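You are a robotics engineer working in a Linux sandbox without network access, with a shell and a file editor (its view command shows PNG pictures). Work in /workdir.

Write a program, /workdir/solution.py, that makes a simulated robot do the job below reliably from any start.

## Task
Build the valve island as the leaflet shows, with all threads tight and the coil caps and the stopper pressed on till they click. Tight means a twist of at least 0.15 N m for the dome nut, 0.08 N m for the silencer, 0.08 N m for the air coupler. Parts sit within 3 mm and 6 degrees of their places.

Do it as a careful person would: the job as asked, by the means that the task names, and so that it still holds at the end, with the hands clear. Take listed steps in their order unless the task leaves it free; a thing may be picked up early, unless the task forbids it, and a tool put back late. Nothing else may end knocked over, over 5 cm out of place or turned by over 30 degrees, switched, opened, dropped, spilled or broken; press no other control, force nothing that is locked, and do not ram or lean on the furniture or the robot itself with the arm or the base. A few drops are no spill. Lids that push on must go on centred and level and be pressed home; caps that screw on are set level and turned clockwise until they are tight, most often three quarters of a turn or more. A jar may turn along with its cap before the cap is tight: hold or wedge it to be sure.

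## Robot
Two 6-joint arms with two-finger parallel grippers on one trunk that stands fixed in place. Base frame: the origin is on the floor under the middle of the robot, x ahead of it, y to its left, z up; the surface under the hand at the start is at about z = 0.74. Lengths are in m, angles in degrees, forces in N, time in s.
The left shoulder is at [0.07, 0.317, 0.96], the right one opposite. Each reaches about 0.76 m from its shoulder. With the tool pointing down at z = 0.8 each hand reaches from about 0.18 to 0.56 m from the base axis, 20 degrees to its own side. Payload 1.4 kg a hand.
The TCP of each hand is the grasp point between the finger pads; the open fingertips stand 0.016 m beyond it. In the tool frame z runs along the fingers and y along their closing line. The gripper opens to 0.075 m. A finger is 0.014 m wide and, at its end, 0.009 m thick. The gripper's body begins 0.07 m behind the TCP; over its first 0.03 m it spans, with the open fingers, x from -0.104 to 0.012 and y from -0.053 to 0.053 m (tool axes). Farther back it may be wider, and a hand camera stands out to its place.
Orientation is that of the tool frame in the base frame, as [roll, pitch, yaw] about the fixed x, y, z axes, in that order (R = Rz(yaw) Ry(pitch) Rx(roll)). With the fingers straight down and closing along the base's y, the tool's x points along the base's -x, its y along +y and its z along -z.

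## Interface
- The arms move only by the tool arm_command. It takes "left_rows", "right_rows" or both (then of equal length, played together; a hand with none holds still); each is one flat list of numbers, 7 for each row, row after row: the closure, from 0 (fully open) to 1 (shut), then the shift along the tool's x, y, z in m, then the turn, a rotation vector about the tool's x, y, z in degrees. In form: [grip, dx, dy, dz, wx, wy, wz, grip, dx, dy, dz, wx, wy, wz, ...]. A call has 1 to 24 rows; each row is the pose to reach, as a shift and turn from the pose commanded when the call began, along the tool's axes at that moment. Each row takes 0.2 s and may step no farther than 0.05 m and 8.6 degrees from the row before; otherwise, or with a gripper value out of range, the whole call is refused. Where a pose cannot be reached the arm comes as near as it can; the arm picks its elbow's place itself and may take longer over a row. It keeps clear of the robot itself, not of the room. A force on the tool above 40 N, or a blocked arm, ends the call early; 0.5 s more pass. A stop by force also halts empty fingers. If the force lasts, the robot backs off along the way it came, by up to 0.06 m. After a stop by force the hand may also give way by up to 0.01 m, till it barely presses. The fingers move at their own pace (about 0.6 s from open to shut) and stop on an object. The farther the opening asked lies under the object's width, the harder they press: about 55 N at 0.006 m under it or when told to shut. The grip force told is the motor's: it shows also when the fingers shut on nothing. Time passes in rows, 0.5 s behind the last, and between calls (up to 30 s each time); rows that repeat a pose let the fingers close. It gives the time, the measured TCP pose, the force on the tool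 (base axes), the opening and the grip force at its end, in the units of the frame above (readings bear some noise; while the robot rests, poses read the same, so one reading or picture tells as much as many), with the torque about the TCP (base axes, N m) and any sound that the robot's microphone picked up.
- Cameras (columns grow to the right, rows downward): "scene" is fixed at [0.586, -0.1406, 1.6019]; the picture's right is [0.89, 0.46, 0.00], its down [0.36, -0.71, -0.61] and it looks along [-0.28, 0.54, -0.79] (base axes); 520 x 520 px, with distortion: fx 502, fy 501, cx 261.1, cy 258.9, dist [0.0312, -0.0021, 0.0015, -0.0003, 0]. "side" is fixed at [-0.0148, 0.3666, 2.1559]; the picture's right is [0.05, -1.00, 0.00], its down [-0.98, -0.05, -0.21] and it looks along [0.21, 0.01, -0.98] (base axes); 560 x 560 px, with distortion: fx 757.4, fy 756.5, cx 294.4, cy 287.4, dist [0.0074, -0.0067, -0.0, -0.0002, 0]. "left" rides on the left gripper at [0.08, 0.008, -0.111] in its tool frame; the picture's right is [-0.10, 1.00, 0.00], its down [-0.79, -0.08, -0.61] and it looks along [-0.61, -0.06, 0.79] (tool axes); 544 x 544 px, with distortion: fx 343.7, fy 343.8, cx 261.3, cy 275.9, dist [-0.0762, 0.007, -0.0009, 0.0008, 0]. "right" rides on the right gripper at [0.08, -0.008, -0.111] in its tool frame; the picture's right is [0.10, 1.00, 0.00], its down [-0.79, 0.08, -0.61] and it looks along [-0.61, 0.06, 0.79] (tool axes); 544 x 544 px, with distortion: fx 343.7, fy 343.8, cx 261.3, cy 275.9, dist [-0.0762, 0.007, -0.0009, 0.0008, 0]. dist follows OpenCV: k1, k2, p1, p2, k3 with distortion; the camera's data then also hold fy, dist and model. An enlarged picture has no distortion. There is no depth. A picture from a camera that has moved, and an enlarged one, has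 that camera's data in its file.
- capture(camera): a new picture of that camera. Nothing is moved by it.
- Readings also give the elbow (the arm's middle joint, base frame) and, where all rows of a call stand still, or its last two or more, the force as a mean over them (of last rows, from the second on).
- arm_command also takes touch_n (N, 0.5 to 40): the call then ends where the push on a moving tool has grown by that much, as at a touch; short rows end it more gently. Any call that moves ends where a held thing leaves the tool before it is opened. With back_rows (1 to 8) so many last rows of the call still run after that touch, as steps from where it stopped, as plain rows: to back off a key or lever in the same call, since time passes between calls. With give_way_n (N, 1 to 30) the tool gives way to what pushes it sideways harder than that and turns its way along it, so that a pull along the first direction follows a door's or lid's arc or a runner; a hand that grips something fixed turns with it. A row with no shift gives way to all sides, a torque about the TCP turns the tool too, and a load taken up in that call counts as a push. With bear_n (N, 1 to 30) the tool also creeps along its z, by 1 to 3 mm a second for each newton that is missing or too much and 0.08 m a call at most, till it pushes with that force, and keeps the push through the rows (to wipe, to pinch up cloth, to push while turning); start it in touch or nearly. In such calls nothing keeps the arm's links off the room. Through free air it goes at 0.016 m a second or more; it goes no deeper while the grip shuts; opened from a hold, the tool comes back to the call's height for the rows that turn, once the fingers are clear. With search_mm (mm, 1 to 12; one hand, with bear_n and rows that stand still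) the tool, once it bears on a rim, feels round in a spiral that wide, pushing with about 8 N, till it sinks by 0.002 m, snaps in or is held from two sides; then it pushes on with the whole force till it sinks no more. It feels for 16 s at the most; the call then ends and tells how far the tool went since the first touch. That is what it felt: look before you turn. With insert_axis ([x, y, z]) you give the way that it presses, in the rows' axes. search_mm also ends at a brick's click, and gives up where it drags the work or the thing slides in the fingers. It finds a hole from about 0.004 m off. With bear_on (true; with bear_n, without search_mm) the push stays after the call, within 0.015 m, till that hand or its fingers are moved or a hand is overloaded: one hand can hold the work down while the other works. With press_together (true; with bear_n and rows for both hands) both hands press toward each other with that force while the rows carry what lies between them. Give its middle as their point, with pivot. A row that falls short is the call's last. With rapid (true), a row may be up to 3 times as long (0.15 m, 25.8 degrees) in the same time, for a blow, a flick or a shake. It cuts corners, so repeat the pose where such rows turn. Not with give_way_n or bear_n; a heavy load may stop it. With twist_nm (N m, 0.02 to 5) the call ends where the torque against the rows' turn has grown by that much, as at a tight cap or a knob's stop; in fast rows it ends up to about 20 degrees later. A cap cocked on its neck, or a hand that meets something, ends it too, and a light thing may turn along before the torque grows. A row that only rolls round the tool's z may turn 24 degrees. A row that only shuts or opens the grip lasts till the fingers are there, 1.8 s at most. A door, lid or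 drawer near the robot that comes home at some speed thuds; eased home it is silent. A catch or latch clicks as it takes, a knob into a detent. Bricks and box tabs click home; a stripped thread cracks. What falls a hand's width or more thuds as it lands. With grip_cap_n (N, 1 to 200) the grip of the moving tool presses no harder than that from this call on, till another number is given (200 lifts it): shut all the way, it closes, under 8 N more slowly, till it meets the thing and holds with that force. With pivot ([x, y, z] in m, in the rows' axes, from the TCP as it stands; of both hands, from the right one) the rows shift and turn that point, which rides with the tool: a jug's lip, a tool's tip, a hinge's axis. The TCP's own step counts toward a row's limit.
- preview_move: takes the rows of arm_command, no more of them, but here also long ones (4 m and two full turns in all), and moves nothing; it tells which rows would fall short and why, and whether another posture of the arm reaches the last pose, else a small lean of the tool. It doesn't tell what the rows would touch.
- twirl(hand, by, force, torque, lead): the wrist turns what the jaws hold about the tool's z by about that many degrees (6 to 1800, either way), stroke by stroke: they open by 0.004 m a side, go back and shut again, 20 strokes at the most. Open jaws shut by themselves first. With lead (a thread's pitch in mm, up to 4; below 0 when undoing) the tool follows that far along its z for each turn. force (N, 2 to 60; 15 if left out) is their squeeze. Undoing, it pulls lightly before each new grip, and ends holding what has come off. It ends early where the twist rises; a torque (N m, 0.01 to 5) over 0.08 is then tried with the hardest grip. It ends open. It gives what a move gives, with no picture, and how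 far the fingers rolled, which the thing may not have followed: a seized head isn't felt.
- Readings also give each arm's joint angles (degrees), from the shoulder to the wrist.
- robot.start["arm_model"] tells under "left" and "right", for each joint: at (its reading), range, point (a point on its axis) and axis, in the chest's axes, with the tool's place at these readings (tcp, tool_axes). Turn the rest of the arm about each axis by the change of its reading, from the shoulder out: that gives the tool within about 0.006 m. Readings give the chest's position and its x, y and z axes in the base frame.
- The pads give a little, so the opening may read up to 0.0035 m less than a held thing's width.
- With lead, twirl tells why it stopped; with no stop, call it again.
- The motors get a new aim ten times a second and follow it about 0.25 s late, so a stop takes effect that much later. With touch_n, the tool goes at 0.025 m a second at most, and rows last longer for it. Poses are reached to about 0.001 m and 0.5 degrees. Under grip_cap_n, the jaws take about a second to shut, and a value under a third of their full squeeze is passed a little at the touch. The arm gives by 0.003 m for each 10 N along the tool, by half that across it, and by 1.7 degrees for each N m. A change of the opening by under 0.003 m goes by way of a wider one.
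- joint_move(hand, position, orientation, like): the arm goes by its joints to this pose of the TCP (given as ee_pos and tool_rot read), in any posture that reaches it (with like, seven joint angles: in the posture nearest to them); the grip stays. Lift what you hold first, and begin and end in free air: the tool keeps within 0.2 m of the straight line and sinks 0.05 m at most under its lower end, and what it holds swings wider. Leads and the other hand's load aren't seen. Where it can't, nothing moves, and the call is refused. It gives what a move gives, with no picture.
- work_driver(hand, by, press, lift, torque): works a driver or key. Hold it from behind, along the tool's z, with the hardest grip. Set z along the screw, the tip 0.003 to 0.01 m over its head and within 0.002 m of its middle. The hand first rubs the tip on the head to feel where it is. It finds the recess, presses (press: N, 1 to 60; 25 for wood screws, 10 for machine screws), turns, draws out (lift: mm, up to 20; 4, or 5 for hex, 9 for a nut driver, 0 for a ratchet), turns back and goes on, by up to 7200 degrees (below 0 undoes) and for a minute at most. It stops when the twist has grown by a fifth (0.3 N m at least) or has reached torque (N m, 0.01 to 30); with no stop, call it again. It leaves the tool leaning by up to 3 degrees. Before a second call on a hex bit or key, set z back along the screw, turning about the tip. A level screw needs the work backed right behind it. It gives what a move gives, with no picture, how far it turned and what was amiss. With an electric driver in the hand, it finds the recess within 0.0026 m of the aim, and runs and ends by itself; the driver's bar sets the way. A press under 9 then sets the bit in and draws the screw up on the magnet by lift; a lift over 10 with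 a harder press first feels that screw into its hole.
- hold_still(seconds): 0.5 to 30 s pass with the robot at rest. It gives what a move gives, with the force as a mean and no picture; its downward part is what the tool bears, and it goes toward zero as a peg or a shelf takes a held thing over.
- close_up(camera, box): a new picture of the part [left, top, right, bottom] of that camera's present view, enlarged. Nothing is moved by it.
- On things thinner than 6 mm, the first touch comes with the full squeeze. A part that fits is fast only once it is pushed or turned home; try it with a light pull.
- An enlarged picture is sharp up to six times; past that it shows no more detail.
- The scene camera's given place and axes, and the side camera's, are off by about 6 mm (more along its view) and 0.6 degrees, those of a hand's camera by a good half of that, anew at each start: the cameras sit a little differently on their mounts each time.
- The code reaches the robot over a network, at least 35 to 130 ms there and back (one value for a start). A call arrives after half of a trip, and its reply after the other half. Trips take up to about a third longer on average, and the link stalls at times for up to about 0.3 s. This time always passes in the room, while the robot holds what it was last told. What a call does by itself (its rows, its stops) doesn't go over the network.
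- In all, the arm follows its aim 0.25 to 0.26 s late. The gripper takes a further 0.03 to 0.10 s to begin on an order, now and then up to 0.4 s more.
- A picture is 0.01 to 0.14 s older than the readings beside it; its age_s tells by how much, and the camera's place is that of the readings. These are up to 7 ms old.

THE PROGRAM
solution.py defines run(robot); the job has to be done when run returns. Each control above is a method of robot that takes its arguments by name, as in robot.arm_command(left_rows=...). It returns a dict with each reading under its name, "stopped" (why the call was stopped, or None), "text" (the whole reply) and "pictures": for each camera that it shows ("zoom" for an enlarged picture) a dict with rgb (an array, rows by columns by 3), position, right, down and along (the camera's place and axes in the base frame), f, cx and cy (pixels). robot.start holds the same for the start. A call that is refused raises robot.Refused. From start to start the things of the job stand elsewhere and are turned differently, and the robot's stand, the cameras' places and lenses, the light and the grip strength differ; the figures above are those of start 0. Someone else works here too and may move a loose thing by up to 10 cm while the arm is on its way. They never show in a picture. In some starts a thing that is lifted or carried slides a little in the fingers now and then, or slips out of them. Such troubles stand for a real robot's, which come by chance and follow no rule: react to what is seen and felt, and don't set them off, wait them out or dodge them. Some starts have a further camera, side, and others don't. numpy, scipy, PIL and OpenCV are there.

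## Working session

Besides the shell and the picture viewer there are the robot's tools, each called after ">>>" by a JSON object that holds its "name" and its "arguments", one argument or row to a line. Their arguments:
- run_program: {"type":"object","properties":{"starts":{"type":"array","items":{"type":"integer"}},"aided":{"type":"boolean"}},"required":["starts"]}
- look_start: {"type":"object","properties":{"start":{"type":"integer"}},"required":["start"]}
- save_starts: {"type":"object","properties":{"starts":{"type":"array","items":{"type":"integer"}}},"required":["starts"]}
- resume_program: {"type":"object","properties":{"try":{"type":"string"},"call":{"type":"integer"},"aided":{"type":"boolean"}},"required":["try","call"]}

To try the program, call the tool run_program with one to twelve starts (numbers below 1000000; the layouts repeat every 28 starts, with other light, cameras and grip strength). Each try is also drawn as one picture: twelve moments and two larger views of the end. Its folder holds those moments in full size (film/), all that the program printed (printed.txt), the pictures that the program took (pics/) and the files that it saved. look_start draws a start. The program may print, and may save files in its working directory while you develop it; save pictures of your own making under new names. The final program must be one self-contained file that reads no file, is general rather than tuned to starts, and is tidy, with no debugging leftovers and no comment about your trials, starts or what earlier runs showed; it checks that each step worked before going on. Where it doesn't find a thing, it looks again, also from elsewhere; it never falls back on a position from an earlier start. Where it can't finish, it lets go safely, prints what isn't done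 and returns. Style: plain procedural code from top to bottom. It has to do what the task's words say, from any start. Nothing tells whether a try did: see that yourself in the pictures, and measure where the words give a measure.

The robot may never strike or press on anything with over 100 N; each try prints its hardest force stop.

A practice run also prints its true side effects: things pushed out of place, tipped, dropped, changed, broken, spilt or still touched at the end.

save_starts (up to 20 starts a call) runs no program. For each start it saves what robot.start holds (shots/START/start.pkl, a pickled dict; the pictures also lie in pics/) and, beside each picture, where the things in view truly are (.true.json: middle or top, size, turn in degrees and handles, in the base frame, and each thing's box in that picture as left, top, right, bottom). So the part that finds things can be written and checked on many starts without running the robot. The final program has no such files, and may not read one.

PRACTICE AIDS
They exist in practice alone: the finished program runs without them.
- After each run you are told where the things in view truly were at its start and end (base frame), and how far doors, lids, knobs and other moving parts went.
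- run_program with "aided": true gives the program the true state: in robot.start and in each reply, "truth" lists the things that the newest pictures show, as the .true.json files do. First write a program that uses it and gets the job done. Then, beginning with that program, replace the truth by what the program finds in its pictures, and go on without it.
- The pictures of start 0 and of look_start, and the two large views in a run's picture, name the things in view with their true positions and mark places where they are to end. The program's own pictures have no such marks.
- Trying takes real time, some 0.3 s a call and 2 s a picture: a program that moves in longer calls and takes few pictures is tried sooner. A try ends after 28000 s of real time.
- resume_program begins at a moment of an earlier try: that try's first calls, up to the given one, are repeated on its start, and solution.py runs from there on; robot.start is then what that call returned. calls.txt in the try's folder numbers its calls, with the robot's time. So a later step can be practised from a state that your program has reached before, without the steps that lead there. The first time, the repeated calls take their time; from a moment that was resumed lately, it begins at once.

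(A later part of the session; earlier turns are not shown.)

>>> {"name": "run_program", "arguments": {
  "starts": [140,142,143,144,145,146,151,153,154,159,166,167]
}}

```text
start 140: the program ran to its end; ended at 344 s after 142 calls; force stops 0; side effects: none; picture: runs/035_start140/film.png
truly, at the start (base frame, m): valve manifold middle [0.27, 0.422, 0.776], turned -91.0 degrees; valve gasket middle [0.175, 0.49, 0.741], turned 51.0 degrees; air valve middle [0.455, 0.534, 0.764], turned 159.0 degrees; solenoid coil middle [0.199, 0.153, 0.753], turned 94.0 degrees; valve gasket middle [0.187, 0.718, 0.741], turned -87.0 degrees; air valve middle [0.412, 0.711, 0.764], turned -5.0 degrees; solenoid coil middle [0.229, -0.02, 0.753], turned 179.0 degrees; valve gasket middle [0.447, 0.442, 0.757], turned -69.0 degrees; air valve middle [0.168, 0.634, 0.764], turned -135.0 degrees; solenoid coil middle [0.314, 0.01, 0.753], turned -123.0 degrees; clamp bar middle [0.373, 0.415, 0.758], turned -91.0 degrees; coil cap middle [0.435, 0.236, 0.747], turned -56.0 degrees; coil cap middle [0.305, 0.073, 0.747], turned 100.0 degrees; coil cap middle [0.335, 0.122, 0.747], turned -54.0 degrees; dome nut middle [0.387, 0.211, 0.746], turned 150.0 degrees; dome nut middle [0.165, 0.326, 0.746], turned -38.0 degrees
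truly, at the end (base frame, m): valve manifold middle [0.27, 0.422, 0.776], turned -91.0 degrees; valve gasket middle [0.175, 0.49, 0.741], turned 51.0 degrees; air valve middle [0.455, 0.534, 0.764], turned 159.0 degrees; solenoid coil middle [0.199, 0.153, 0.753], turned 94.0 degrees; valve gasket middle [0.187, 0.718, 0.741], turned -87.0 degrees; air valve middle [0.412, 0.711, 0.764], turned -5.0 degrees; solenoid coil middle [0.229, -0.02, 0.753], turned 179.0 degrees; valve gasket middle [0.447, 0.442, 0.757], turned -69.0 degrees; air valve middle [0.168, 0.634, 0.764], turned -135.0 degrees; solenoid coil middle [0.314, 0.01, 0.753], turned -123.0 degrees; clamp bar middle [0.295, 0.214, 0.744], turned -31.0 degrees; coil cap middle [0.435, 0.236, 0.747], turned -56.0 degrees; coil cap middle [0.305, 0.073, 0.747], turned 100.0 degrees; coil cap middle [0.335, 0.122, 0.747], turned -54.0 degrees; dome nut middle [0.387, 0.211, 0.746], turned 150.0 degrees; dome nut middle [0.165, 0.434, 0.746], turned -18.0 degrees
gathering: the fingers missed the nut
gathering: a pose was out of reach
gathering: a pose was out of reach
gathering: a pose was out of reach
gathering: a pose was out of reach
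gathering: a pose was out of reach
gathering: a pose was out of reach
gathering: a pose was out of reach
Giving up: a pose was out of reach
withdrawing: a pose was out of reach
withdrawing: a pose was out of reach
withdrawing: a pose was out of reach
Not done: gasket, gasket, gasket, valve, valve, valve, bar, nut, nut, coil, coil, coil, cap, cap, cap, silencer, silencer, coupler, stopper

start 142: the program ran to its end; ended at 2774 s after 1034 calls; force stops 0; side effects: vi coil2 is still touched; picture: runs/035_start142/film.png
truly, at the start (base frame, m): valve manifold middle [0.249, 0.293, 0.776], turned -92.0 degrees; valve gasket middle [0.267, 0.54, 0.747], turned -85.0 degrees; air valve middle [0.301, 0.686, 0.764], turned -64.0 degrees; solenoid coil middle [0.242, 0.089, 0.753], turned 2.0 degrees; valve gasket middle [0.504, 0.646, 0.741], turned 41.0 degrees; air valve middle [0.483, 0.429, 0.764], turned 120.0 degrees; solenoid coil middle [0.234, 0.01, 0.753], turned 82.0 degrees; valve gasket middle [0.164, 0.339, 0.741], turned 173.0 degrees; air valve middle [0.36, 0.44, 0.764], turned 115.0 degrees; solenoid coil middle [0.178, 0.085, 0.753], turned -35.0 degrees; clamp bar middle [0.389, 0.15, 0.744], turned 104.0 degrees; coil cap middle [0.268, -0.067, 0.747], turned 4.0 degrees; coil cap middle [0.387, 0.087, 0.747], turned -32.0 degrees; coil cap middle [0.213, -0.068, 0.747], turned 132.0 degrees; dome nut middle [0.444, 0.151, 0.746], turned 160.0 degrees; dome nut middle [0.52, 0.264, 0.746], turned 19.0 degrees
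truly, at the end (base frame, m): valve manifold middle [0.245, 0.318, 0.776], turned -91.0 degrees; valve gasket middle [0.232, 0.273, 0.765], turned 89.0 degrees; air valve middle [0.246, 0.364, 0.791], turned -91.0 degrees; solenoid coil middle [0.275, 0.318, 0.792], turned -90.0 degrees; valve gasket middle [0.233, 0.318, 0.765], turned 89.0 degrees; air valve middle [0.246, 0.318, 0.791], turned -91.0 degrees; solenoid coil middle [0.276, 0.364, 0.792], turned -90.0 degrees; valve gasket middle [0.233, 0.364, 0.765], turned 89.0 degrees; air valve middle [0.245, 0.272, 0.791], turned -91.0 degrees; solenoid coil middle [0.048, 0.088, 0.158], turned -140.0 degrees; clamp bar middle [0.232, 0.318, 0.801], turned 89.0 degrees; coil cap middle [0.268, -0.067, 0.747], turned 4.0 degrees; coil cap middle [0.386, 0.027, 0.747], turned -28.0 degrees; coil cap middle [0.213, -0.068, 0.747], turned 132.0 degrees; dome nut middle [0.233, 0.398, 0.811], turned 113.0 degrees; dome nut middle [0.232, 0.238, 0.811], turned 142.0 degrees
gathering: a pose was out of reach
gathering: the bar is not in the fingers as it was
gathering: the bar is not in the fingers as it was
gasket: the gasket has slid too far in the fingers
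coil: the fingers are held up on their way down
coil: the fingers missed the coil
coil: no coil is to be found
coil: no coil is to be found
coil: no coil is to be found
               ~~~~~^^^^^^^^^^^^
  File "/workdir/runs/035_start142/prog_used.py", line 3069, in fetch
    search(cell, survey(cell), lambda: loose_parts(cell, seat.kind), 20)
                 ~~~~~~^^^^^^
  File "/workdir/dev/rig.py", line 37, in <lambda>
    f=getattr(prog,name);g=lambda *a,**k:w(f,*a,**k);setattr(prog,name,g);globals()[name]=g;return g
                                         ~^^^^^^^^^^
  File "/workdir/dev/rig.py", line 170, in _
    if time.process_time()>LIMIT:raise KeyError('CPU limit')
                                 ^^^^^^^^^^^^^^^^^^^^^^^^^^^
KeyError: 'CPU limit'

start 143: the program ran to its end; ended at 2451 s after 1218 calls; force stops 1, the hardest at 40 N; side effects: none; picture: runs/035_start143/film.png
truly, at the start (base frame, m): valve manifold middle [0.408, -0.215, 0.776], turned -87.0 degrees; valve gasket middle [0.529, 0.102, 0.741], turned 167.0 degrees; air valve middle [0.644, -0.005, 0.764], turned -13.0 degrees; solenoid coil middle [0.678, -0.467, 0.753], turned -142.0 degrees; valve gasket middle [0.443, 0.244, 0.741], turned 92.0 degrees; air valve middle [0.505, -0.014, 0.764], turned -134.0 degrees; solenoid coil middle [0.552, -0.299, 0.753], turned 178.0 degrees; valve gasket middle [0.329, -0.207, 0.741], turned 5.0 degrees; air valve middle [0.608, 0.105, 0.764], turned -151.0 degrees; solenoid coil middle [0.493, -0.42, 0.753], turned 122.0 degrees; clamp bar middle [0.673, -0.171, 0.744], turned 100.0 degrees; coil cap middle [0.675, -0.351, 0.747], turned 144.0 degrees; coil cap middle [0.402, -0.613, 0.747], turned -177.0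 degrees; coil cap middle [0.379, -0.395, 0.747], turned 96.0 degrees; dome nut middle [0.32, -0.374, 0.746], turned 60.0 degrees; dome nut middle [0.374, -0.049, 0.746], turned 59.0 degrees
truly, at the end (base frame, m): valve manifold middle [0.408, -0.214, 0.776], turned -87.0 degrees; valve gasket middle [0.396, -0.215, 0.765], turned 94.0 degrees; air valve middle [0.41, -0.215, 0.791], turned -87.0 degrees; solenoid coil middle [0.441, -0.259, 0.792], turned -88.0 degrees; valve gasket middle [0.399, -0.261, 0.765], turned 92.0 degrees; air valve middle [0.407, -0.169, 0.791], turned -87.0 degrees; solenoid coil middle [0.437, -0.167, 0.792], turned -87.0 degrees; valve gasket middle [0.394, -0.169, 0.765], turned -87.0 degrees; air valve middle [0.412, -0.261, 0.791], turned -87.0 degrees; solenoid coil middle [0.439, -0.213, 0.792], turned -88.0 degrees; clamp bar middle [0.396, -0.215, 0.801], turned 93.0 degrees; coil cap middle [0.436, -0.26, 0.812], turned 145.0 degrees; coil cap middle [0.431, -0.168, 0.812], turned -124.0 degrees; coil cap middle [0.434, -0.214, 0.812], turned 156.0 degrees; dome nut middle [0.393, -0.135, 0.811], turned -5.0 degrees; dome nut middle [0.4, -0.295, 0.811], turned 90.0 degrees
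bar: no grasp is open on a bar
bar: the fingers missed the bar
The valve island is built.

start 144: the program ran to its end; ended at 2814 s after 1340 calls; force stops 0; side effects: none; picture: runs/035_start144/film.png
truly, at the start (base frame, m): valve manifold middle [0.467, -0.05, 0.776], turned 81.0 degrees; valve gasket middle [0.673, 0.072, 0.741], turned 74.0 degrees; air valve middle [0.59, 0.192, 0.764], turned -137.0 degrees; solenoid coil middle [0.534, -0.428, 0.753], turned -17.0 degrees; valve gasket middle [0.392, 0.276, 0.741], turned 51.0 degrees; air valve middle [0.721, 0.154, 0.764], turned 38.0 degrees; solenoid coil middle [0.383, -0.364, 0.753], turned 169.0 degrees; valve gasket middle [0.489, 0.191, 0.754], turned 151.0 degrees; air valve middle [0.383, 0.188, 0.764], turned -94.0 degrees; solenoid coil middle [0.441, -0.24, 0.753], turned 41.0 degrees; clamp bar middle [0.573, -0.016, 0.758], turned -88.0 degrees; coil cap middle [0.579, -0.251, 0.747], turned -91.0 degrees; coil cap middle [0.739, -0.158, 0.747], turned 114.0 degrees; coil cap middle [0.358, -0.123, 0.747], turned -110.0 degrees; dome nut middle [0.537, -0.363, 0.746], turned 135.0 degrees; dome nut middle [0.367, -0.026, 0.746], turned -17.0 degrees
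truly, at the end (base frame, m): valve manifold middle [0.467, -0.05, 0.776], turned 82.0 degrees; valve gasket middle [0.486, -0.006, 0.765], turned 82.0 degrees; air valve middle [0.467, -0.049, 0.791], turned 82.0 degrees; solenoid coil middle [0.443, 0.0, 0.792], turned 82.0 degrees; valve gasket middle [0.473, -0.096, 0.765], turned 82.0 degrees; air valve middle [0.46, -0.095, 0.791], turned 82.0 degrees; solenoid coil middle [0.437, -0.045, 0.792], turned 81.0 degrees; valve gasket middle [0.479, -0.051, 0.765], turned 82.0 degrees; air valve middle [0.473, -0.004, 0.791], turned 82.0 degrees; solenoid coil middle [0.43, -0.09, 0.792], turned 82.0 degrees; clamp bar middle [0.48, -0.052, 0.801], turned -98.0 degrees; coil cap middle [0.443, -0.046, 0.812], turned -61.0 degrees; coil cap middle [0.449, 0.0, 0.812], turned 92.0 degrees; coil cap middle [0.436, -0.091, 0.812], turned -49.0 degrees; dome nut middle [0.491, 0.028, 0.811], turned -98.0 degrees; dome nut middle [0.468, -0.131, 0.811], turned 96.0 degrees
bar: the bar does not go onto its seat
silencer: the manifold is not where it was
The valve island is built.

start 145: the program ran to its end; ended at 2704 s after 1287 calls; force stops 0; side effects: none; picture: runs/035_start145/film.png
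truly, at the start (base frame, m): valve manifold middle [0.428, 0.067, 0.776], turned -135.0 degrees; valve gasket middle [0.415, 0.181, 0.741], turned -68.0 degrees; air valve middle [0.718, 0.366, 0.764], turned 152.0 degrees; solenoid coil middle [0.406, -0.099, 0.753], turned -47.0 degrees; valve gasket middle [0.629, 0.369, 0.741], turned -42.0 degrees; air valve middle [0.7, 0.217, 0.764], turned -59.0 degrees; solenoid coil middle [0.321, -0.228, 0.753], turned -122.0 degrees; valve gasket middle [0.325, 0.087, 0.741], turned -111.0 degrees; air valve middle [0.558, 0.29, 0.764], turned -74.0 degrees; solenoid coil middle [0.169, -0.196, 0.753], turned -122.0 degrees; clamp bar middle [0.517, -0.133, 0.76], turned 135.0 degrees; coil cap middle [0.395, 0.158, 0.748], turned -73.0 degrees; coil cap middle [0.438, -0.03, 0.747], turned -116.0 degrees; coil cap middle [0.287, 0.045, 0.747], turned 46.0 degrees; dome nut middle [0.339, -0.124, 0.746], turned 12.0 degrees; dome nut middle [0.572, -0.188, 0.746], turned 122.0 degrees
truly, at the end (base frame, m): valve manifold middle [0.428, 0.068, 0.776], turned -136.0 degrees; valve gasket middle [0.419, 0.077, 0.765], turned -136.0 degrees; air valve middle [0.395, 0.036, 0.791], turned -136.0 degrees; solenoid coil middle [0.416, 0.014, 0.792], turned -136.0 degrees; valve gasket middle [0.386, 0.045, 0.765], turned -136.0 degrees; air valve middle [0.428, 0.067, 0.791], turned -136.0 degrees; solenoid coil middle [0.482, 0.078, 0.792], turned -135.0 degrees; valve gasket middle [0.452, 0.109, 0.765], turned -136.0 degrees; air valve middle [0.461, 0.1, 0.791], turned -136.0 degrees; solenoid coil middle [0.449, 0.046, 0.792], turned -135.0 degrees; clamp bar middle [0.419, 0.078, 0.801], turned 44.0 degrees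; coil cap middle [0.412, 0.018, 0.812], turned -150.0 degrees; coil cap middle [0.445, 0.05, 0.812], turned -114.0 degrees; coil cap middle [0.478, 0.082, 0.812], turned 71.0 degrees; dome nut middle [0.476, 0.133, 0.811], turned -140.0 degrees; dome nut middle [0.362, 0.021, 0.811], turned -149.0 degrees
valve: stopped in row 9 (left hand): the held thing left the tool; the commanded pose is now the measured one
valve: stopped in row 8 (left hand): the held thing left the tool; the commanded pose is now the measured one
cap: the fingers missed the cap
cap: stopped in row 11 (left hand): the held thing left the tool; the commanded pose is now the measured one
The valve island is built.

start 146: the program ran to its end; ended at 2922 s after 1106 calls; force stops 0; side effects: none; picture: runs/035_start146/film.png
truly, at the start (base frame, m): valve manifold middle [0.412, 0.027, 0.776], turned -133.0 degrees; valve gasket middle [0.709, 0.2, 0.741], turned 37.0 degrees; air valve middle [0.75, 0.128, 0.764], turned 148.0 degrees; solenoid coil middle [0.154, -0.128, 0.753], turned 145.0 degrees; valve gasket middle [0.577, 0.299, 0.741], turned 142.0 degrees; air valve middle [0.639, 0.083, 0.764], turned -95.0 degrees; solenoid coil middle [0.203, -0.066, 0.753], turned -61.0 degrees; valve gasket middle [0.577, 0.134, 0.741], turned -132.0 degrees; air valve middle [0.696, -0.017, 0.764], turned 152.0 degrees; solenoid coil middle [0.314, 0.061, 0.753], turned 157.0 degrees; clamp bar middle [0.404, -0.176, 0.744], turned 40.0 degrees; coil cap middle [0.3, -0.211, 0.747], turned 158.0 degrees; coil cap middle [0.197, -0.273, 0.747], turned -145.0 degrees; coil cap middle [0.417, -0.104, 0.747], turned -63.0 degrees; dome nut middle [0.364, 0.122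, 0.746], turned 156.0 degrees; dome nut middle [0.279, -0.093, 0.746], turned -136.0 degrees
truly, at the end (base frame, m): valve manifold middle [0.412, 0.027, 0.776], turned -133.0 degrees; valve gasket middle [0.372, 0.002, 0.765], turned -133.0 degrees; air valve middle [0.381, -0.008, 0.791], turned -133.0 degrees; solenoid coil middle [0.154, -0.128, 0.753], turned 145.0 degrees; valve gasket middle [0.435, 0.069, 0.765], turned -133.0 degrees; air valve middle [0.444, 0.059, 0.791], turned -133.0 degrees; solenoid coil middle [0.435, 0.006, 0.792], turned -132.0 degrees; valve gasket middle [0.403, 0.035, 0.765], turned -133.0 degrees; air valve middle [0.413, 0.026, 0.791], turned -133.0 degrees; solenoid coil middle [0.466, 0.039, 0.792], turned -132.0 degrees; clamp bar middle [0.403, 0.036, 0.801], turned 47.0 degrees; coil cap middle [0.3, -0.211, 0.747], turned 158.0 degrees; coil cap middle [0.197, -0.273, 0.747], turned -145.0 degrees; coil cap middle [0.417, -0.104, 0.747], turned -63.0 degrees; dome nut middle [0.458, 0.093, 0.811], turned -133.0 degrees; dome nut middle [0.349, -0.023, 0.811], turned -83.0 degrees
valve: stopped in row 11 (left hand): the held thing left the tool; the commanded pose is now the measured one
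coil: no coil is to be found
coil: no coil is to be found
coil: no coil is to be found
coil: no coil is to be found
coil: no coil is to be found
^^^^^^^^
  File "/workdir/dev/rig.py", line 134, in _
    try:return f(cell)
               ~^^^^^^
  File "/workdir/runs/035_start146/prog_used.py", line 3019, in recover
    survey(cell)
    ~~~~~~^^^^^^
  File "/workdir/dev/rig.py", line 37, in <lambda>
    f=getattr(prog,name);g=lambda *a,**k:w(f,*a,**k);setattr(prog,name,g);globals()[name]=g;return g
                                         ~^^^^^^^^^^
  File "/workdir/dev/rig.py", line 170, in _
    if time.process_time()>LIMIT:raise KeyError('CPU limit')
                                 ^^^^^^^^^^^^^^^^^^^^^^^^^^^
KeyError: 'CPU limit'

start 151: the program ran to its end; ended at 2295 s after 1126 calls; force stops 0; side effects: none; picture: runs/035_start151/film.png
truly, at the start (base frame, m): valve manifold middle [0.451, -0.077, 0.776], turned -46.0 degrees; valve gasket middle [0.293, 0.289, 0.741], turned 159.0 degrees; air valve middle [0.325, -0.078, 0.764], turned -119.0 degrees; solenoid coil middle [0.392, -0.134, 0.753], turned 14.0 degrees; valve gasket middle [0.428, 0.159, 0.741], turned 163.0 degrees; air valve middle [0.252, -0.015, 0.764], turned 0.0 degrees; solenoid coil middle [0.699, -0.231, 0.753], turned 118.0 degrees; valve gasket middle [0.462, 0.271, 0.741], turned 41.0 degrees; air valve middle [0.406, 0.35, 0.764], turned 31.0 degrees; solenoid coil middle [0.622, -0.28, 0.753], turned 3.0 degrees; clamp bar middle [0.305, 0.165, 0.744], turned -39.0 degrees; coil cap middle [0.586, -0.206, 0.747], turned 59.0 degrees; coil cap middle [0.612, -0.357, 0.747], turned 50.0 degrees; coil cap middle [0.451, -0.202, 0.747], turned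 39.0 degrees; dome nut middle [0.74, -0.311, 0.746], turned 98.0 degrees; dome nut middle [0.516, -0.288, 0.746], turned -97.0 degrees
truly, at the end (base frame, m): valve manifold middle [0.449, -0.078, 0.776], turned -46.0 degrees; valve gasket middle [0.472, -0.12, 0.765], turned 134.0 degrees; air valve middle [0.418, -0.044, 0.791], turned -46.0 degrees; solenoid coil middle [0.44, -0.024, 0.792], turned -50.0 degrees; valve gasket middle [0.44, -0.086, 0.765], turned 134.0 degrees; air valve middle [0.45, -0.078, 0.791], turned -46.0 degrees; solenoid coil middle [0.503, -0.09, 0.792], turned -47.0 degrees; valve gasket middle [0.408, -0.053, 0.765], turned -46.0 degrees; air valve middle [0.481, -0.11, 0.791], turned -46.0 degrees; solenoid coil middle [0.471, -0.057, 0.792], turned -45.0 degrees; clamp bar middle [0.44, -0.087, 0.801], turned -46.0 degrees; coil cap middle [0.467, -0.061, 0.812], turned 41.0 degrees; coil cap middle [0.499, -0.094, 0.812], turned 88.0 degrees; coil cap middle [0.436, -0.028, 0.812], turned -163.0 degrees; dome nut middle [0.495, -0.144, 0.811], turned -57.0 degrees; dome nut middle [0.385, -0.028, 0.811], turned -90.0 degrees
gasket: stopped in row 5 (right hand): the arm was blocked; the commanded pose is now the measured one
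nut: the fingers missed the nut
The valve island is built.

start 153: the program ran to its end; ended at 673 s after 316 calls; force stops 0; side effects: none; picture: runs/035_start153/film.png
truly, at the start (base frame, m): valve manifold middle [0.411, -0.053, 0.776], turned -51.0 degrees; valve gasket middle [0.224, 0.107, 0.741], turned -148.0 degrees; air valve middle [0.612, 0.226, 0.764], turned -59.0 degrees; solenoid coil middle [0.713, -0.116, 0.753], turned 24.0 degrees; valve gasket middle [0.358, 0.212, 0.741], turned 36.0 degrees; air valve middle [0.359, 0.358, 0.764], turned -23.0 degrees; solenoid coil middle [0.7, 0.139, 0.753], turned 31.0 degrees; valve gasket middle [0.155, 0.26, 0.741], turned -59.0 degrees; air valve middle [0.424, 0.169, 0.764], turned -52.0 degrees; solenoid coil middle [0.598, -0.075, 0.753], turned -137.0 degrees; clamp bar middle [0.551, 0.077, 0.751], turned -49.0 degrees; coil cap middle [0.65, -0.221, 0.747], turned -46.0 degrees; coil cap middle [0.465, 0.019, 0.747], turned 108.0 degrees; coil cap middle [0.598, -0.248, 0.747], turned -96.0 degrees; dome nut middle [0.687, -0.164, 0.746], turned 97.0 degrees; dome nut middle [0.718, -0.282, 0.746], turned -86.0 degrees
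truly, at the end (base frame, m): valve manifold middle [0.411, -0.053, 0.776], turned -51.0 degrees; valve gasket middle [0.402, -0.06, 0.765], turned 129.0 degrees; air valve middle [0.612, 0.226, 0.764], turned -59.0 degrees; solenoid coil middle [0.713, -0.116, 0.753], turned 24.0 degrees; valve gasket middle [0.373, -0.024, 0.765], turned -51.0 degrees; air valve middle [0.359, 0.358, 0.764], turned -23.0 degrees; solenoid coil middle [0.7, 0.139, 0.753], turned 31.0 degrees; valve gasket middle [0.134, 0.347, 0.741], turned -60.0 degrees; air valve middle [0.424, 0.169, 0.764], turned -52.0 degrees; solenoid coil middle [0.598, -0.075, 0.753], turned -137.0 degrees; clamp bar middle [0.551, 0.077, 0.751], turned -49.0 degrees; coil cap middle [0.65, -0.221, 0.747], turned -46.0 degrees; coil cap middle [0.465, 0.019, 0.747], turned 108.0 degrees; coil cap middle [0.598, -0.248, 0.747], turned -96.0 degrees; dome nut middle [0.687, -0.164, 0.746], turned 97.0 degrees; dome nut middle [0.718, -0.282, 0.746], turned -86.0 degrees
gasket: the fingers missed the gasket
gasket: no grasp is open on a gasket
gasket: no grasp is open on a gasket
gasket: no grasp is open on a gasket
gasket: the fingers missed the gasket
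gasket: a pose was out of reach
gasket: no grasp is open on a gasket
gasket: a pose was out of reach
gasket: a pose was out of reach
gasket: no grasp is open on a gasket
gasket: no grasp is open on a gasket
gasket: no grasp is open on a gasket
gasket: the fingers missed the gasket
Giving up: the gasket could not be fitted
Not done: gasket, valve, valve, valve, bar, nut, nut, coil, coil, coil, cap, cap, cap, silencer, silencer, coupler, stopper

start 154: the program ran to its end; ended at 2381 s after 1120 calls; force stops 0; side effects: none; picture: runs/035_start154/film.png
truly, at the start (base frame, m): valve manifold middle [0.465, -0.046, 0.776], turned -97.0 degrees; valve gasket middle [0.363, -0.044, 0.741], turned -66.0 degrees; air valve middle [0.606, 0.336, 0.764], turned -87.0 degrees; solenoid coil middle [0.37, -0.307, 0.753], turned -101.0 degrees; valve gasket middle [0.395, 0.215, 0.741], turned 169.0 degrees; air valve middle [0.662, 0.272, 0.764], turned -37.0 degrees; solenoid coil middle [0.508, -0.42, 0.753], turned 3.0 degrees; valve gasket middle [0.373, 0.11, 0.741], turned 0.0 degrees; air valve middle [0.505, 0.355, 0.764], turned 173.0 degrees; solenoid coil middle [0.561, -0.256, 0.753], turned 98.0 degrees; clamp bar middle [0.647, 0.131, 0.744], turned 147.0 degrees; coil cap middle [0.423, -0.281, 0.747], turned 58.0 degrees; coil cap middle [0.392, -0.463, 0.747], turned 17.0 degrees; coil cap middle [0.364, -0.214, 0.747], turned 43.0 degrees; dome nut middle [0.727, -0.002, 0.746], turned -66.0 degrees; dome nut middle [0.568, -0.184, 0.746], turned -105.0 degrees
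truly, at the end (base frame, m): valve manifold middle [0.466, -0.046, 0.776], turned -97.0 degrees; valve gasket middle [0.454, -0.044, 0.765], turned -97.0 degrees; air valve middle [0.472, 0.0, 0.791], turned -97.0 degrees; solenoid coil middle [0.502, -0.004, 0.792], turned -98.0 degrees; valve gasket middle [0.459, 0.002, 0.765], turned 83.0 degrees; air valve middle [0.461, -0.091, 0.791], turned -97.0 degrees; solenoid coil middle [0.496, -0.049, 0.792], turned -97.0 degrees; valve gasket middle [0.449, -0.09, 0.765], turned 83.0 degrees; air valve middle [0.467, -0.046, 0.791], turned -96.0 degrees; solenoid coil middle [0.491, -0.095, 0.792], turned -98.0 degrees; clamp bar middle [0.453, -0.044, 0.801], turned 83.0 degrees; coil cap middle [0.491, -0.048, 0.812], turned 57.0 degrees; coil cap middle [0.496, -0.003, 0.812], turned 101.0 degrees; coil cap middle [0.485, -0.094, 0.812], turned 42.0 degrees; dome nut middle [0.444, -0.124, 0.811], turned -108.0 degrees; dome nut middle [0.463, 0.035, 0.811], turned 123.0 degrees
coupler: the fingers are held up on their way down
The valve island is built.

start 159: the program ran to its end; ended at 2384 s after 1182 calls; force stops 0; side effects: none; picture: runs/035_start159/film.png
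truly, at the start (base frame, m): valve manifold middle [0.467, -0.056, 0.776], turned -89.0 degrees; valve gasket middle [0.534, 0.288, 0.741], turned -92.0 degrees; air valve middle [0.592, 0.079, 0.764], turned 63.0 degrees; solenoid coil middle [0.549, -0.413, 0.753], turned -25.0 degrees; valve gasket middle [0.389, 0.28, 0.741], turned -82.0 degrees; air valve middle [0.602, 0.189, 0.764], turned -80.0 degrees; solenoid coil middle [0.371, -0.266, 0.753], turned 3.0 degrees; valve gasket middle [0.364, 0.045, 0.741], turned 67.0 degrees; air valve middle [0.412, 0.347, 0.764], turned -66.0 degrees; solenoid coil middle [0.412, -0.423, 0.753], turned -16.0 degrees; clamp bar middle [0.734, -0.123, 0.744], turned -110.0 degrees; coil cap middle [0.549, -0.158, 0.747], turned 145.0 degrees; coil cap middle [0.474, -0.382, 0.747], turned -149.0 degrees; coil cap middle [0.469, -0.25, 0.747], turned -114.0 degrees; dome nut middle [0.439, -0.344, 0.746], turned -156.0 degrees; dome nut middle [0.672, -0.19, 0.746], turned -71.0 degrees
truly, at the end (base frame, m): valve manifold middle [0.466, -0.056, 0.776], turned -89.0 degrees; valve gasket middle [0.456, -0.102, 0.765], turned -89.0 degrees; air valve middle [0.469, -0.101, 0.791], turned -89.0 degrees; solenoid coil middle [0.499, -0.101, 0.792], turned -89.0 degrees; valve gasket middle [0.454, -0.056, 0.765], turned -88.0 degrees; air valve middle [0.466, -0.01, 0.791], turned -89.0 degrees; solenoid coil middle [0.496, -0.01, 0.792], turned -89.0 degrees; valve gasket middle [0.454, -0.01, 0.765], turned 91.0 degrees; air valve middle [0.467, -0.055, 0.791], turned -88.0 degrees; solenoid coil middle [0.497, -0.055, 0.792], turned -90.0 degrees; clamp bar middle [0.454, -0.055, 0.801], turned -89.0 degrees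; coil cap middle [0.493, -0.101, 0.812], turned 142.0 degrees; coil cap middle [0.491, -0.054, 0.812], turned -102.0 degrees; coil cap middle [0.49, -0.009, 0.812], turned -74.0 degrees; dome nut middle [0.453, 0.024, 0.811], turned 110.0 degrees; dome nut middle [0.456, -0.136, 0.811], turned 8.0 degrees
valve: stopped in row 4 (left hand): the held thing left the tool; the commanded pose is now the measured one
bar: no grasp is open on a bar
bar: the fingers missed the bar
The valve island is built.

start 166: the program ran to its end; ended at 2675 s after 1289 calls; force stops 0; side effects: none; picture: runs/035_start166/film.png
truly, at the start (base frame, m): valve manifold middle [0.463, 0.102, 0.776], turned -135.0 degrees; valve gasket middle [0.696, 0.237, 0.741], turned 112.0 degrees; air valve middle [0.733, 0.139, 0.764], turned 116.0 degrees; solenoid coil middle [0.269, 0.026, 0.753], turned -107.0 degrees; valve gasket middle [0.648, 0.18, 0.741], turned 125.0 degrees; air valve middle [0.795, 0.33, 0.764], turned -121.0 degrees; solenoid coil middle [0.394, 0.161, 0.753], turned -5.0 degrees; valve gasket middle [0.714, 0.382, 0.741], turned -40.0 degrees; air valve middle [0.556, 0.096, 0.764], turned -46.0 degrees; solenoid coil middle [0.232, -0.046, 0.753], turned -95.0 degrees; clamp bar middle [0.376, -0.1, 0.744], turned -17.0 degrees; coil cap middle [0.241, -0.171, 0.747], turned 119.0 degrees; coil cap middle [0.207, -0.103, 0.747], turned -24.0 degrees; coil cap middle [0.545, -0.167, 0.747], turned -20.0 degrees; dome nut middle [0.405, -0.176, 0.746], turned -53.0 degrees; dome nut middle [0.332, -0.243, 0.746], turned -50.0 degrees
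truly, at the end (base frame, m): valve manifold middle [0.463, 0.104, 0.776], turned -135.0 degrees; valve gasket middle [0.454, 0.112, 0.765], turned -135.0 degrees; air valve middle [0.463, 0.103, 0.791], turned -135.0 degrees; solenoid coil middle [0.484, 0.082, 0.792], turned -133.0 degrees; valve gasket middle [0.486, 0.144, 0.765], turned -135.0 degrees; air valve middle [0.431, 0.071, 0.791], turned -135.0 degrees; solenoid coil middle [0.517, 0.115, 0.792], turned -134.0 degrees; valve gasket middle [0.421, 0.08, 0.765], turned 45.0 degrees; air valve middle [0.496, 0.135, 0.791], turned -135.0 degrees; solenoid coil middle [0.452, 0.05, 0.792], turned -134.0 degrees; clamp bar middle [0.454, 0.113, 0.801], turned 45.0 degrees; coil cap middle [0.513, 0.119, 0.812], turned -165.0 degrees; coil cap middle [0.448, 0.054, 0.812], turned -117.0 degrees; coil cap middle [0.48, 0.086, 0.812], turned -3.0 degrees; dome nut middle [0.511, 0.169, 0.811], turned -110.0 degrees; dome nut middle [0.398, 0.056, 0.811], turned 10.0 degrees
bar: the bar does not go onto its seat
The valve island is built.

start 167: the program ran to its end; ended at 1136 s after 542 calls; force stops 0; side effects: none; picture: runs/035_start167/film.png
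truly, at the start (base frame, m): valve manifold middle [0.355, 0.4, 0.776], turned -90.0 degrees; valve gasket middle [0.44, 0.758, 0.741], turned -45.0 degrees; air valve middle [0.276, 0.616, 0.764], turned -47.0 degrees; solenoid coil middle [0.276, 0.22, 0.753], turned 77.0 degrees; valve gasket middle [0.528, 0.571, 0.741], turned 85.0 degrees; air valve middle [0.314, 0.82, 0.764], turned 42.0 degrees; solenoid coil middle [0.476, 0.024, 0.753], turned 86.0 degrees; valve gasket middle [0.606, 0.688, 0.741], turned -167.0 degrees; air valve middle [0.464, 0.524, 0.764], turned -90.0 degrees; solenoid coil middle [0.267, 0.069, 0.753], turned -169.0 degrees; clamp bar middle [0.406, 0.69, 0.753], turned 180.0 degrees; coil cap middle [0.368, 0.09, 0.747], turned 22.0 degrees; coil cap middle [0.263, 0.173, 0.747], turned 10.0 degrees; coil cap middle [0.444, 0.314, 0.747], turned -2.0 degrees; dome nut middle [0.419, 0.641, 0.746], turned -54.0 degrees; dome nut middle [0.456, 0.199, 0.746], turned 134.0 degrees
truly, at the end (base frame, m): valve manifold middle [0.355, 0.4, 0.776], turned -90.0 degrees; valve gasket middle [0.343, 0.4, 0.765], turned -90.0 degrees; air valve middle [0.356, 0.446, 0.791], turned -90.0 degrees; solenoid coil middle [0.276, 0.22, 0.753], turned 77.0 degrees; valve gasket middle [0.343, 0.446, 0.765], turned 90.0 degrees; air valve middle [0.356, 0.354, 0.791], turned -90.0 degrees; solenoid coil middle [0.476, 0.024, 0.753], turned 86.0 degrees; valve gasket middle [0.342, 0.354, 0.765], turned -90.0 degrees; air valve middle [0.356, 0.4, 0.791], turned -90.0 degrees; solenoid coil middle [0.267, 0.069, 0.753], turned -169.0 degrees; clamp bar middle [0.366, 0.18, 0.748], turned 30.0 degrees; coil cap middle [0.368, 0.09, 0.747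], turned 22.0 degrees; coil cap middle [0.263, 0.173, 0.747], turned 10.0 degrees; coil cap middle [0.444, 0.314, 0.747], turned -2.0 degrees; dome nut middle [0.419, 0.641, 0.746], turned -54.0 degrees; dome nut middle [0.456, 0.199, 0.746], turned 134.0 degrees
Giving up: the bar could not be fitted
Not done: bar, nut, nut, coil, coil, coil, cap, cap, cap, silencer, silencer, coupler, stopper
```

```bash
cd /workdir; python dev/sm.py 035 | cut -c1-900; for s in 140 142 153 154 166 146; do echo == $s; grep -E "WORK push|WORK near|PUSHED|plan push|no push|SWEEP|OPENED" runs/035_start$s/log.txt | cut -c1-150 | head -12; done
```

```text
035_start140 t=344/712/147  open136 | near s s s !130 the fingers missed the nut<take> !132 a pose was out of reach<free_hands,glide> !133 a pose was out of reach<free_hands,glide> !134 a pose was out of reach<free_hands,glide> !135 a pose was out of reach<free_hands,glide> !136 a pose was out of reach<free_hands,glide> !137 a pose was out of reach<free_hands,glide> !138 a pose was out of reach<free_hands,glide>
035_start142 t=2773/4785/905  open97 gas(s s !146 a pose was out of reach<arrive,travel> !146 a pose was out of reach<arrive,travel> !150 the bar is not in the fingers as it was<put_aside,lower_onto> !154 the bar is not in the fingers as it was<put_aside,lower_onto> s !185 the gasket has slid too far in the fingers<fetch> s) gas gas val val(r5) val(r5) bar(e2) nut(15x2318) nut(e4 16x2128) coi(r5) coi(r5 e2) | coil r8 !794 the fingers are held up on their way down<fetch,take> s r23 820  thud !820 the fingers missed the coil<fetch,take> s.. !894 no coil is to be found<> s.. !961 no coil is to be found<> s.. !1024 no coil is to be found<> s !1034 CPU limit<> File "/workdir/dev/rig.py", line 67, in run try:f(Proxy(robot)) ~^^^^^^^^^^^^^^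 File "/workdir/runs/035_start142/prog_used.py", line 3151, in run finish_seat(cell, seat) ~~~~~~~~~~~^^^^^^^^^^^^ File "/workdir/dev/rig.py", line 37, in <l
035_start143 t=2451/4401/404  open88 gas gas(e4) gas(r12) val val(r10) val(r7 s r8) bar(!263 no grasp is open on a bar<> s r28 !284 the fingers missed the bar<fetch,take> s r18) nut(14x2318) nut(16x2146) coi coi(r5) coi(r9) cap cap cap(e10) sil(e4 11x1077) sil(10x1084) cou(s s r21 13x1078) sto 
035_start144 t=2814/4994/524  open140 gas(e4) gas gas(r14) val(r10) val(r7) val(r6) bar(r16 !342 the bar does not go onto its seat<fetch> s e3) nut(s 15x2324) nut(e2 23x2133) coi coi coi cap cap cap(r12) sil(r10 15x1089) sil(r14 !1118 the manifold is not where it was<grip_seated,hover_seated> s 10x1088) cou(s s r7 13x1094) sto 
035_start145 t=2704/4708/462  open94 gas gas(e2) gas val(s) val(r10 !171 stopped in row 9 (left hand): the held thing l<arrive,travel> s !192 stopped in row 8 (left hand): the held thing l<arrive,travel> s) val(r11) bar(r12) nut(16x2346) nut(17x2126) coi(r5) coi(r10) coi cap(e3) cap cap(r11 !805 the fingers missed the cap<fetch,take> s s r13 830  thud !830 stopped in row 11 (left hand): the held thing <arrive,travel> s r39 r10) sil(12x1081) sil(8x1079) cou(r10 s r46 r16 14x1067) sto(r16 s s r18 s s) 
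035_start146 t=2922/4763/965  open173 gas(s s) gas gas(r14) val(r8) val(r11 !253 stopped in row 11 (left hand): the held thing <arrive,travel> s r11) val(r12 e2) bar(s s.. e2) nut(15x2309) nut(16x2127) coi coi(r9) | coil s s.. !827 no coil is to be found<> s.. !900 no coil is to be found<> s.. !976 no coil is to be found<> s.. !1041 no coil is to be found<> s.. !1106 no coil is to be found<> !1106 CPU limit<> File "/workdir/dev/rig.py", line 67, in run try:f(Proxy(robot)) ~^^^^^^^^^^^^^^ File "/workdir/runs/035_start146/prog_used.py", line 3151, in run finish_seat(cell, seat) ~~~~~~~~~~~^^^^^^^^^^^^ File "/workdir/dev/rig.py", line 37, in <lambda> f=getattr(prog,name);g=lambda *a,**k:w(f,*a,**k);setattr(prog,name,g);globals()[name]=g;return g ~^^^^^^^^^^ File "/workdir/dev/rig.py", line 138, in _ keep('ck%02d'%[s is seat for s in itertools.chain(*STEPS)].index(True),dict(cell=light(cell)
035_start151 t=2295/4141/328  open100 gas gas(e2) gas(!114 stopped in row 5 (right hand): the arm was blo<take,glide> s e3) val val val(r7 e2) bar nut(14x2319) nut(r10 r12 !425 the fingers missed the nut<fetch,take> s r13 r15 r14 22x2157) coi coi(r6) coi(r8) cap cap cap sil(11x1089) sil(8x1078) cou(e3 12x1075) sto(r10 s) 
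035_start153 t=673/1272/304  open109 gas gas(e2) | push r16 s s r27 !130 the fingers missed the gasket<fetch,take> s !142 no grasp is open on a gasket<> s !161 no grasp is open on a gasket<> s !172 no grasp is open on a gasket<> s r29 !188 the fingers missed the gasket<fetch,take> s r35 !202 a pose was out of reach<arrive,travel> s !220 no grasp is open on a gasket<> s r37 !234 a pose was out of reach<arrive,travel> s r35 !250 a pose was out of reach<arrive,travel> s !265 no grasp is open on a gasket<> s !286 no grasp is open on a gasket<> s !297 no grasp is open on a gasket<> s r37 !313 the fingers missed the gasket<fetch,take>
035_start154 t=2381/4424/424  open91 gas(s) gas(e2) gas val val val(r9) bar nut(22x2318) nut(r10 e2 17x2128) coi coi coi(r6) cap cap cap sil(10x1080) sil(e2 8x1085) cou(!998 the fingers are held up on their way down<screw_in,grip_seated> s 16x1093) sto 
035_start159 t=2384/4541/421  open93 gas gas(e2) gas val(!131 stopped in row 4 (left hand): the held thing l<take,glide> s) val val(r6 s) bar(!232 no grasp is open on a bar<> s r26 !253 the fingers missed the bar<fetch,take> s r34 e9) nut(23x2330) nut(r11 s s 16x2130) coi coi coi cap cap cap(e2) sil(11x1076) sil(r16 9x1079) cou(11x1085) sto 
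035_start166 t=2675/4931/434  open99 gas(s e2) gas(r15) gas(r18) val val(r12) val(r16) bar(!365 the bar does not go onto its seat<fetch> s) nut(21x2317) nut(22x2147) coi coi(r5) coi(r6) cap(e2) cap(e4) cap sil(9x1080) sil(r11 9x1093) cou(13x1065) sto(r25) 
035_start167 t=1136/1665/367  open53 gas(e3) gas gas(r12 e2) val val val(r8 e2) | bar r34 r35 r36 r37 r38 r33 r33 r36 r35 r36 r34 r36 r36 r37 r36 r36 r35 r36 r37 r36 r37 r36 r38 r37
== 140
[51 136/349/72] OPENED
[51 136/367/78] WORK near nut [163. 322.  -0.] up [0. 0. 1.]
[51 136/372/80] WORK push nut [163. 322.  -0.] up [0. 0. 1.]
[54 152/417/90] plan push left cost 26.6 [ 23. -87.   0.] bar x-70 pick 0.2
[64 174/437/92] SWEEP cost 28.1 [ 0. 60.  0.] tilt 36 slope 16
[88 218/510/102] PUSHED True ['nut [387. 210.  -0.] up [ 0. -0.  1.]', 'nut [153. 370.   7.] up [0.   0.97 0.24]']
[88 218/519/107] WORK near nut [153. 370.   7.] up [0.   0.97 0.24]
[88 218/525/109] WORK push nut [153. 370.   7.] up [0.   0.97 0.24]
[88 218/552/120] plan push left cost 24.8 [ 0. 90.  0.] bar x-70 pick 1.5
[99 262/578/121] SWEEP cost 16.7 [ 0. 90.  0.] tilt 6 slope 36
[121 297/653/133] PUSHED True ['nut [387. 210.  -0.] up [ 0. -0.  1.]', 'nut [160. 415.   7.] up [-0.    0.97  0.24]']
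[121 297/663/139] WORK near nut [160. 415.   7.] up [-0.    0.97  0.24]
== 142
[54 97/295/51] OPENED
[54 97/304/54] WORK near gasket [163. 340.  -0.] up [ 0. -0.  1.]
[54 97/321/59] WORK push gasket [163. 340.  -0.] up [ 0. -0.  1.]
[58 136/370/69] plan push left cost 33.3 [  0. 120.   0.] bar x-45 pick 3.4
[67 164/392/70] SWEEP cost 24.2 [  0. 120.   0.] tilt 33 slope 40
[92 208/490/86] PUSHED True ['gasket [265. 542.   6.] up [-0.  0.  1.]', 'gasket [503. 649.   0.] up [-0.  0.  1.]', 'gasket [162. 372.   0.] up [0. 0
[92 208/496/90] WORK near gasket [162. 372.   0.] up [0. 0. 1.]
[92 208/509/96] WORK push gasket [162. 372.   0.] up [0. 0. 1.]
[95 236/564/108] plan push left cost 32.5 [ 6. 45.  0.] bar x-70 pick 0.4
[104 264/586/109] SWEEP cost 25.6 [ 0. 90.  0.] tilt 26 slope 39
[126 303/670/126] PUSHED True ['gasket [265. 542.   6.] up [-0.  0.  1.]', 'gasket [503. 649.   0.] up [-0.  0.  1.]', 'gasket [162. 373.   0.] up [0.
[126 303/681/130] WORK near gasket [162. 373.   0.] up [0. 0. 1.]
== 153
[62 109/296/50] OPENED
[123 220/501/80] WORK push gasket [136. 347.  -0.] up [-0.  0.  1.]
[123 220/525/86] no push
[123 220/525/86] PUSHED False ['gasket [136. 347.  -0.] up [-0.  0.  1.]']
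[142 264/589/99] WORK push gasket [136. 347.  -0.] up [-0.  0.  1.]
[142 264/614/105] no push
[142 264/614/105] PUSHED False ['gasket [136. 347.  -0.] up [-0.  0.  1.]']
[157 298/667/119] WORK push gasket [136. 347.  -0.] up [-0. -0.  1.]
[161 314/694/126] no push
[161 314/694/126] PUSHED False ['gasket [134. 351.   0.] up [0. 0. 1.]']
[172 330/747/138] WORK push gasket [136. 347.  -0.] up [-0.  0.  1.]
[172 330/773/145] no push
== 154
[54 91/226/41] OPENED
[54 91/244/46] WORK near nut [729.  -3.  -0.] up [0. 0. 1.]
[54 91/255/48] WORK push nut [729.  -3.  -0.] up [0. 0. 1.]
[54 91/296/56] plan push left cost 25.7 [-31. 116.   0.] bar x-70 pick 0.3
[63 137/328/58] SWEEP cost 18.6 [-31. 116.   0.] tilt 37 slope 19
[82 168/390/65] PUSHED True ['nut [ 570. -184.    0.] up [-0. -0.  1.]', 'nut [699. 108.  -0.] up [0. 0. 1.]']
== 166
[57 99/279/42] OPENED
[57 99/298/49] WORK near stopper [728.   9.   8.] up [-0.  1.  0.]
[57 99/304/51] WORK push stopper [728.   9.   8.] up [-0.  1.  0.]
[57 99/352/65] plan push left cost 25.3 [-85. -85.   0.] bar x-70 pick 30.0
[71 156/413/73] PUSHED True ['stopper [728.   9.   8.] up [-0.  1.  0.]']
[71 156/419/78] WORK near stopper [728.   9.   8.] up [-0.  1.  0.]
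[71 156/421/79] WORK push stopper [728.   9.   8.] up [-0.  1.  0.]
[71 156/441/90] plan push left cost 18.4 [-64. -64.   0.] bar x-70 pick 0.1
[82 200/482/92] SWEEP cost 11.4 [-64. -64.   0.] tilt 35 slope 24
[103 235/544/101] PUSHED True ['stopper [670. -37.   8.] up [ 0.  1. -0.]']
== 146
[76 173/359/60] OPENED
[120 300/570/107] WORK near stopper [732.  58.   8.] up [ 0.  1. -0.]
[120 300/572/109] WORK push stopper [732.  58.   8.] up [ 0.  1. -0.]
[123 316/639/128] no push
[123 316/640/128] PUSHED False ['stopper [732.  58.   8.] up [ 0.  1. -0.]']
```

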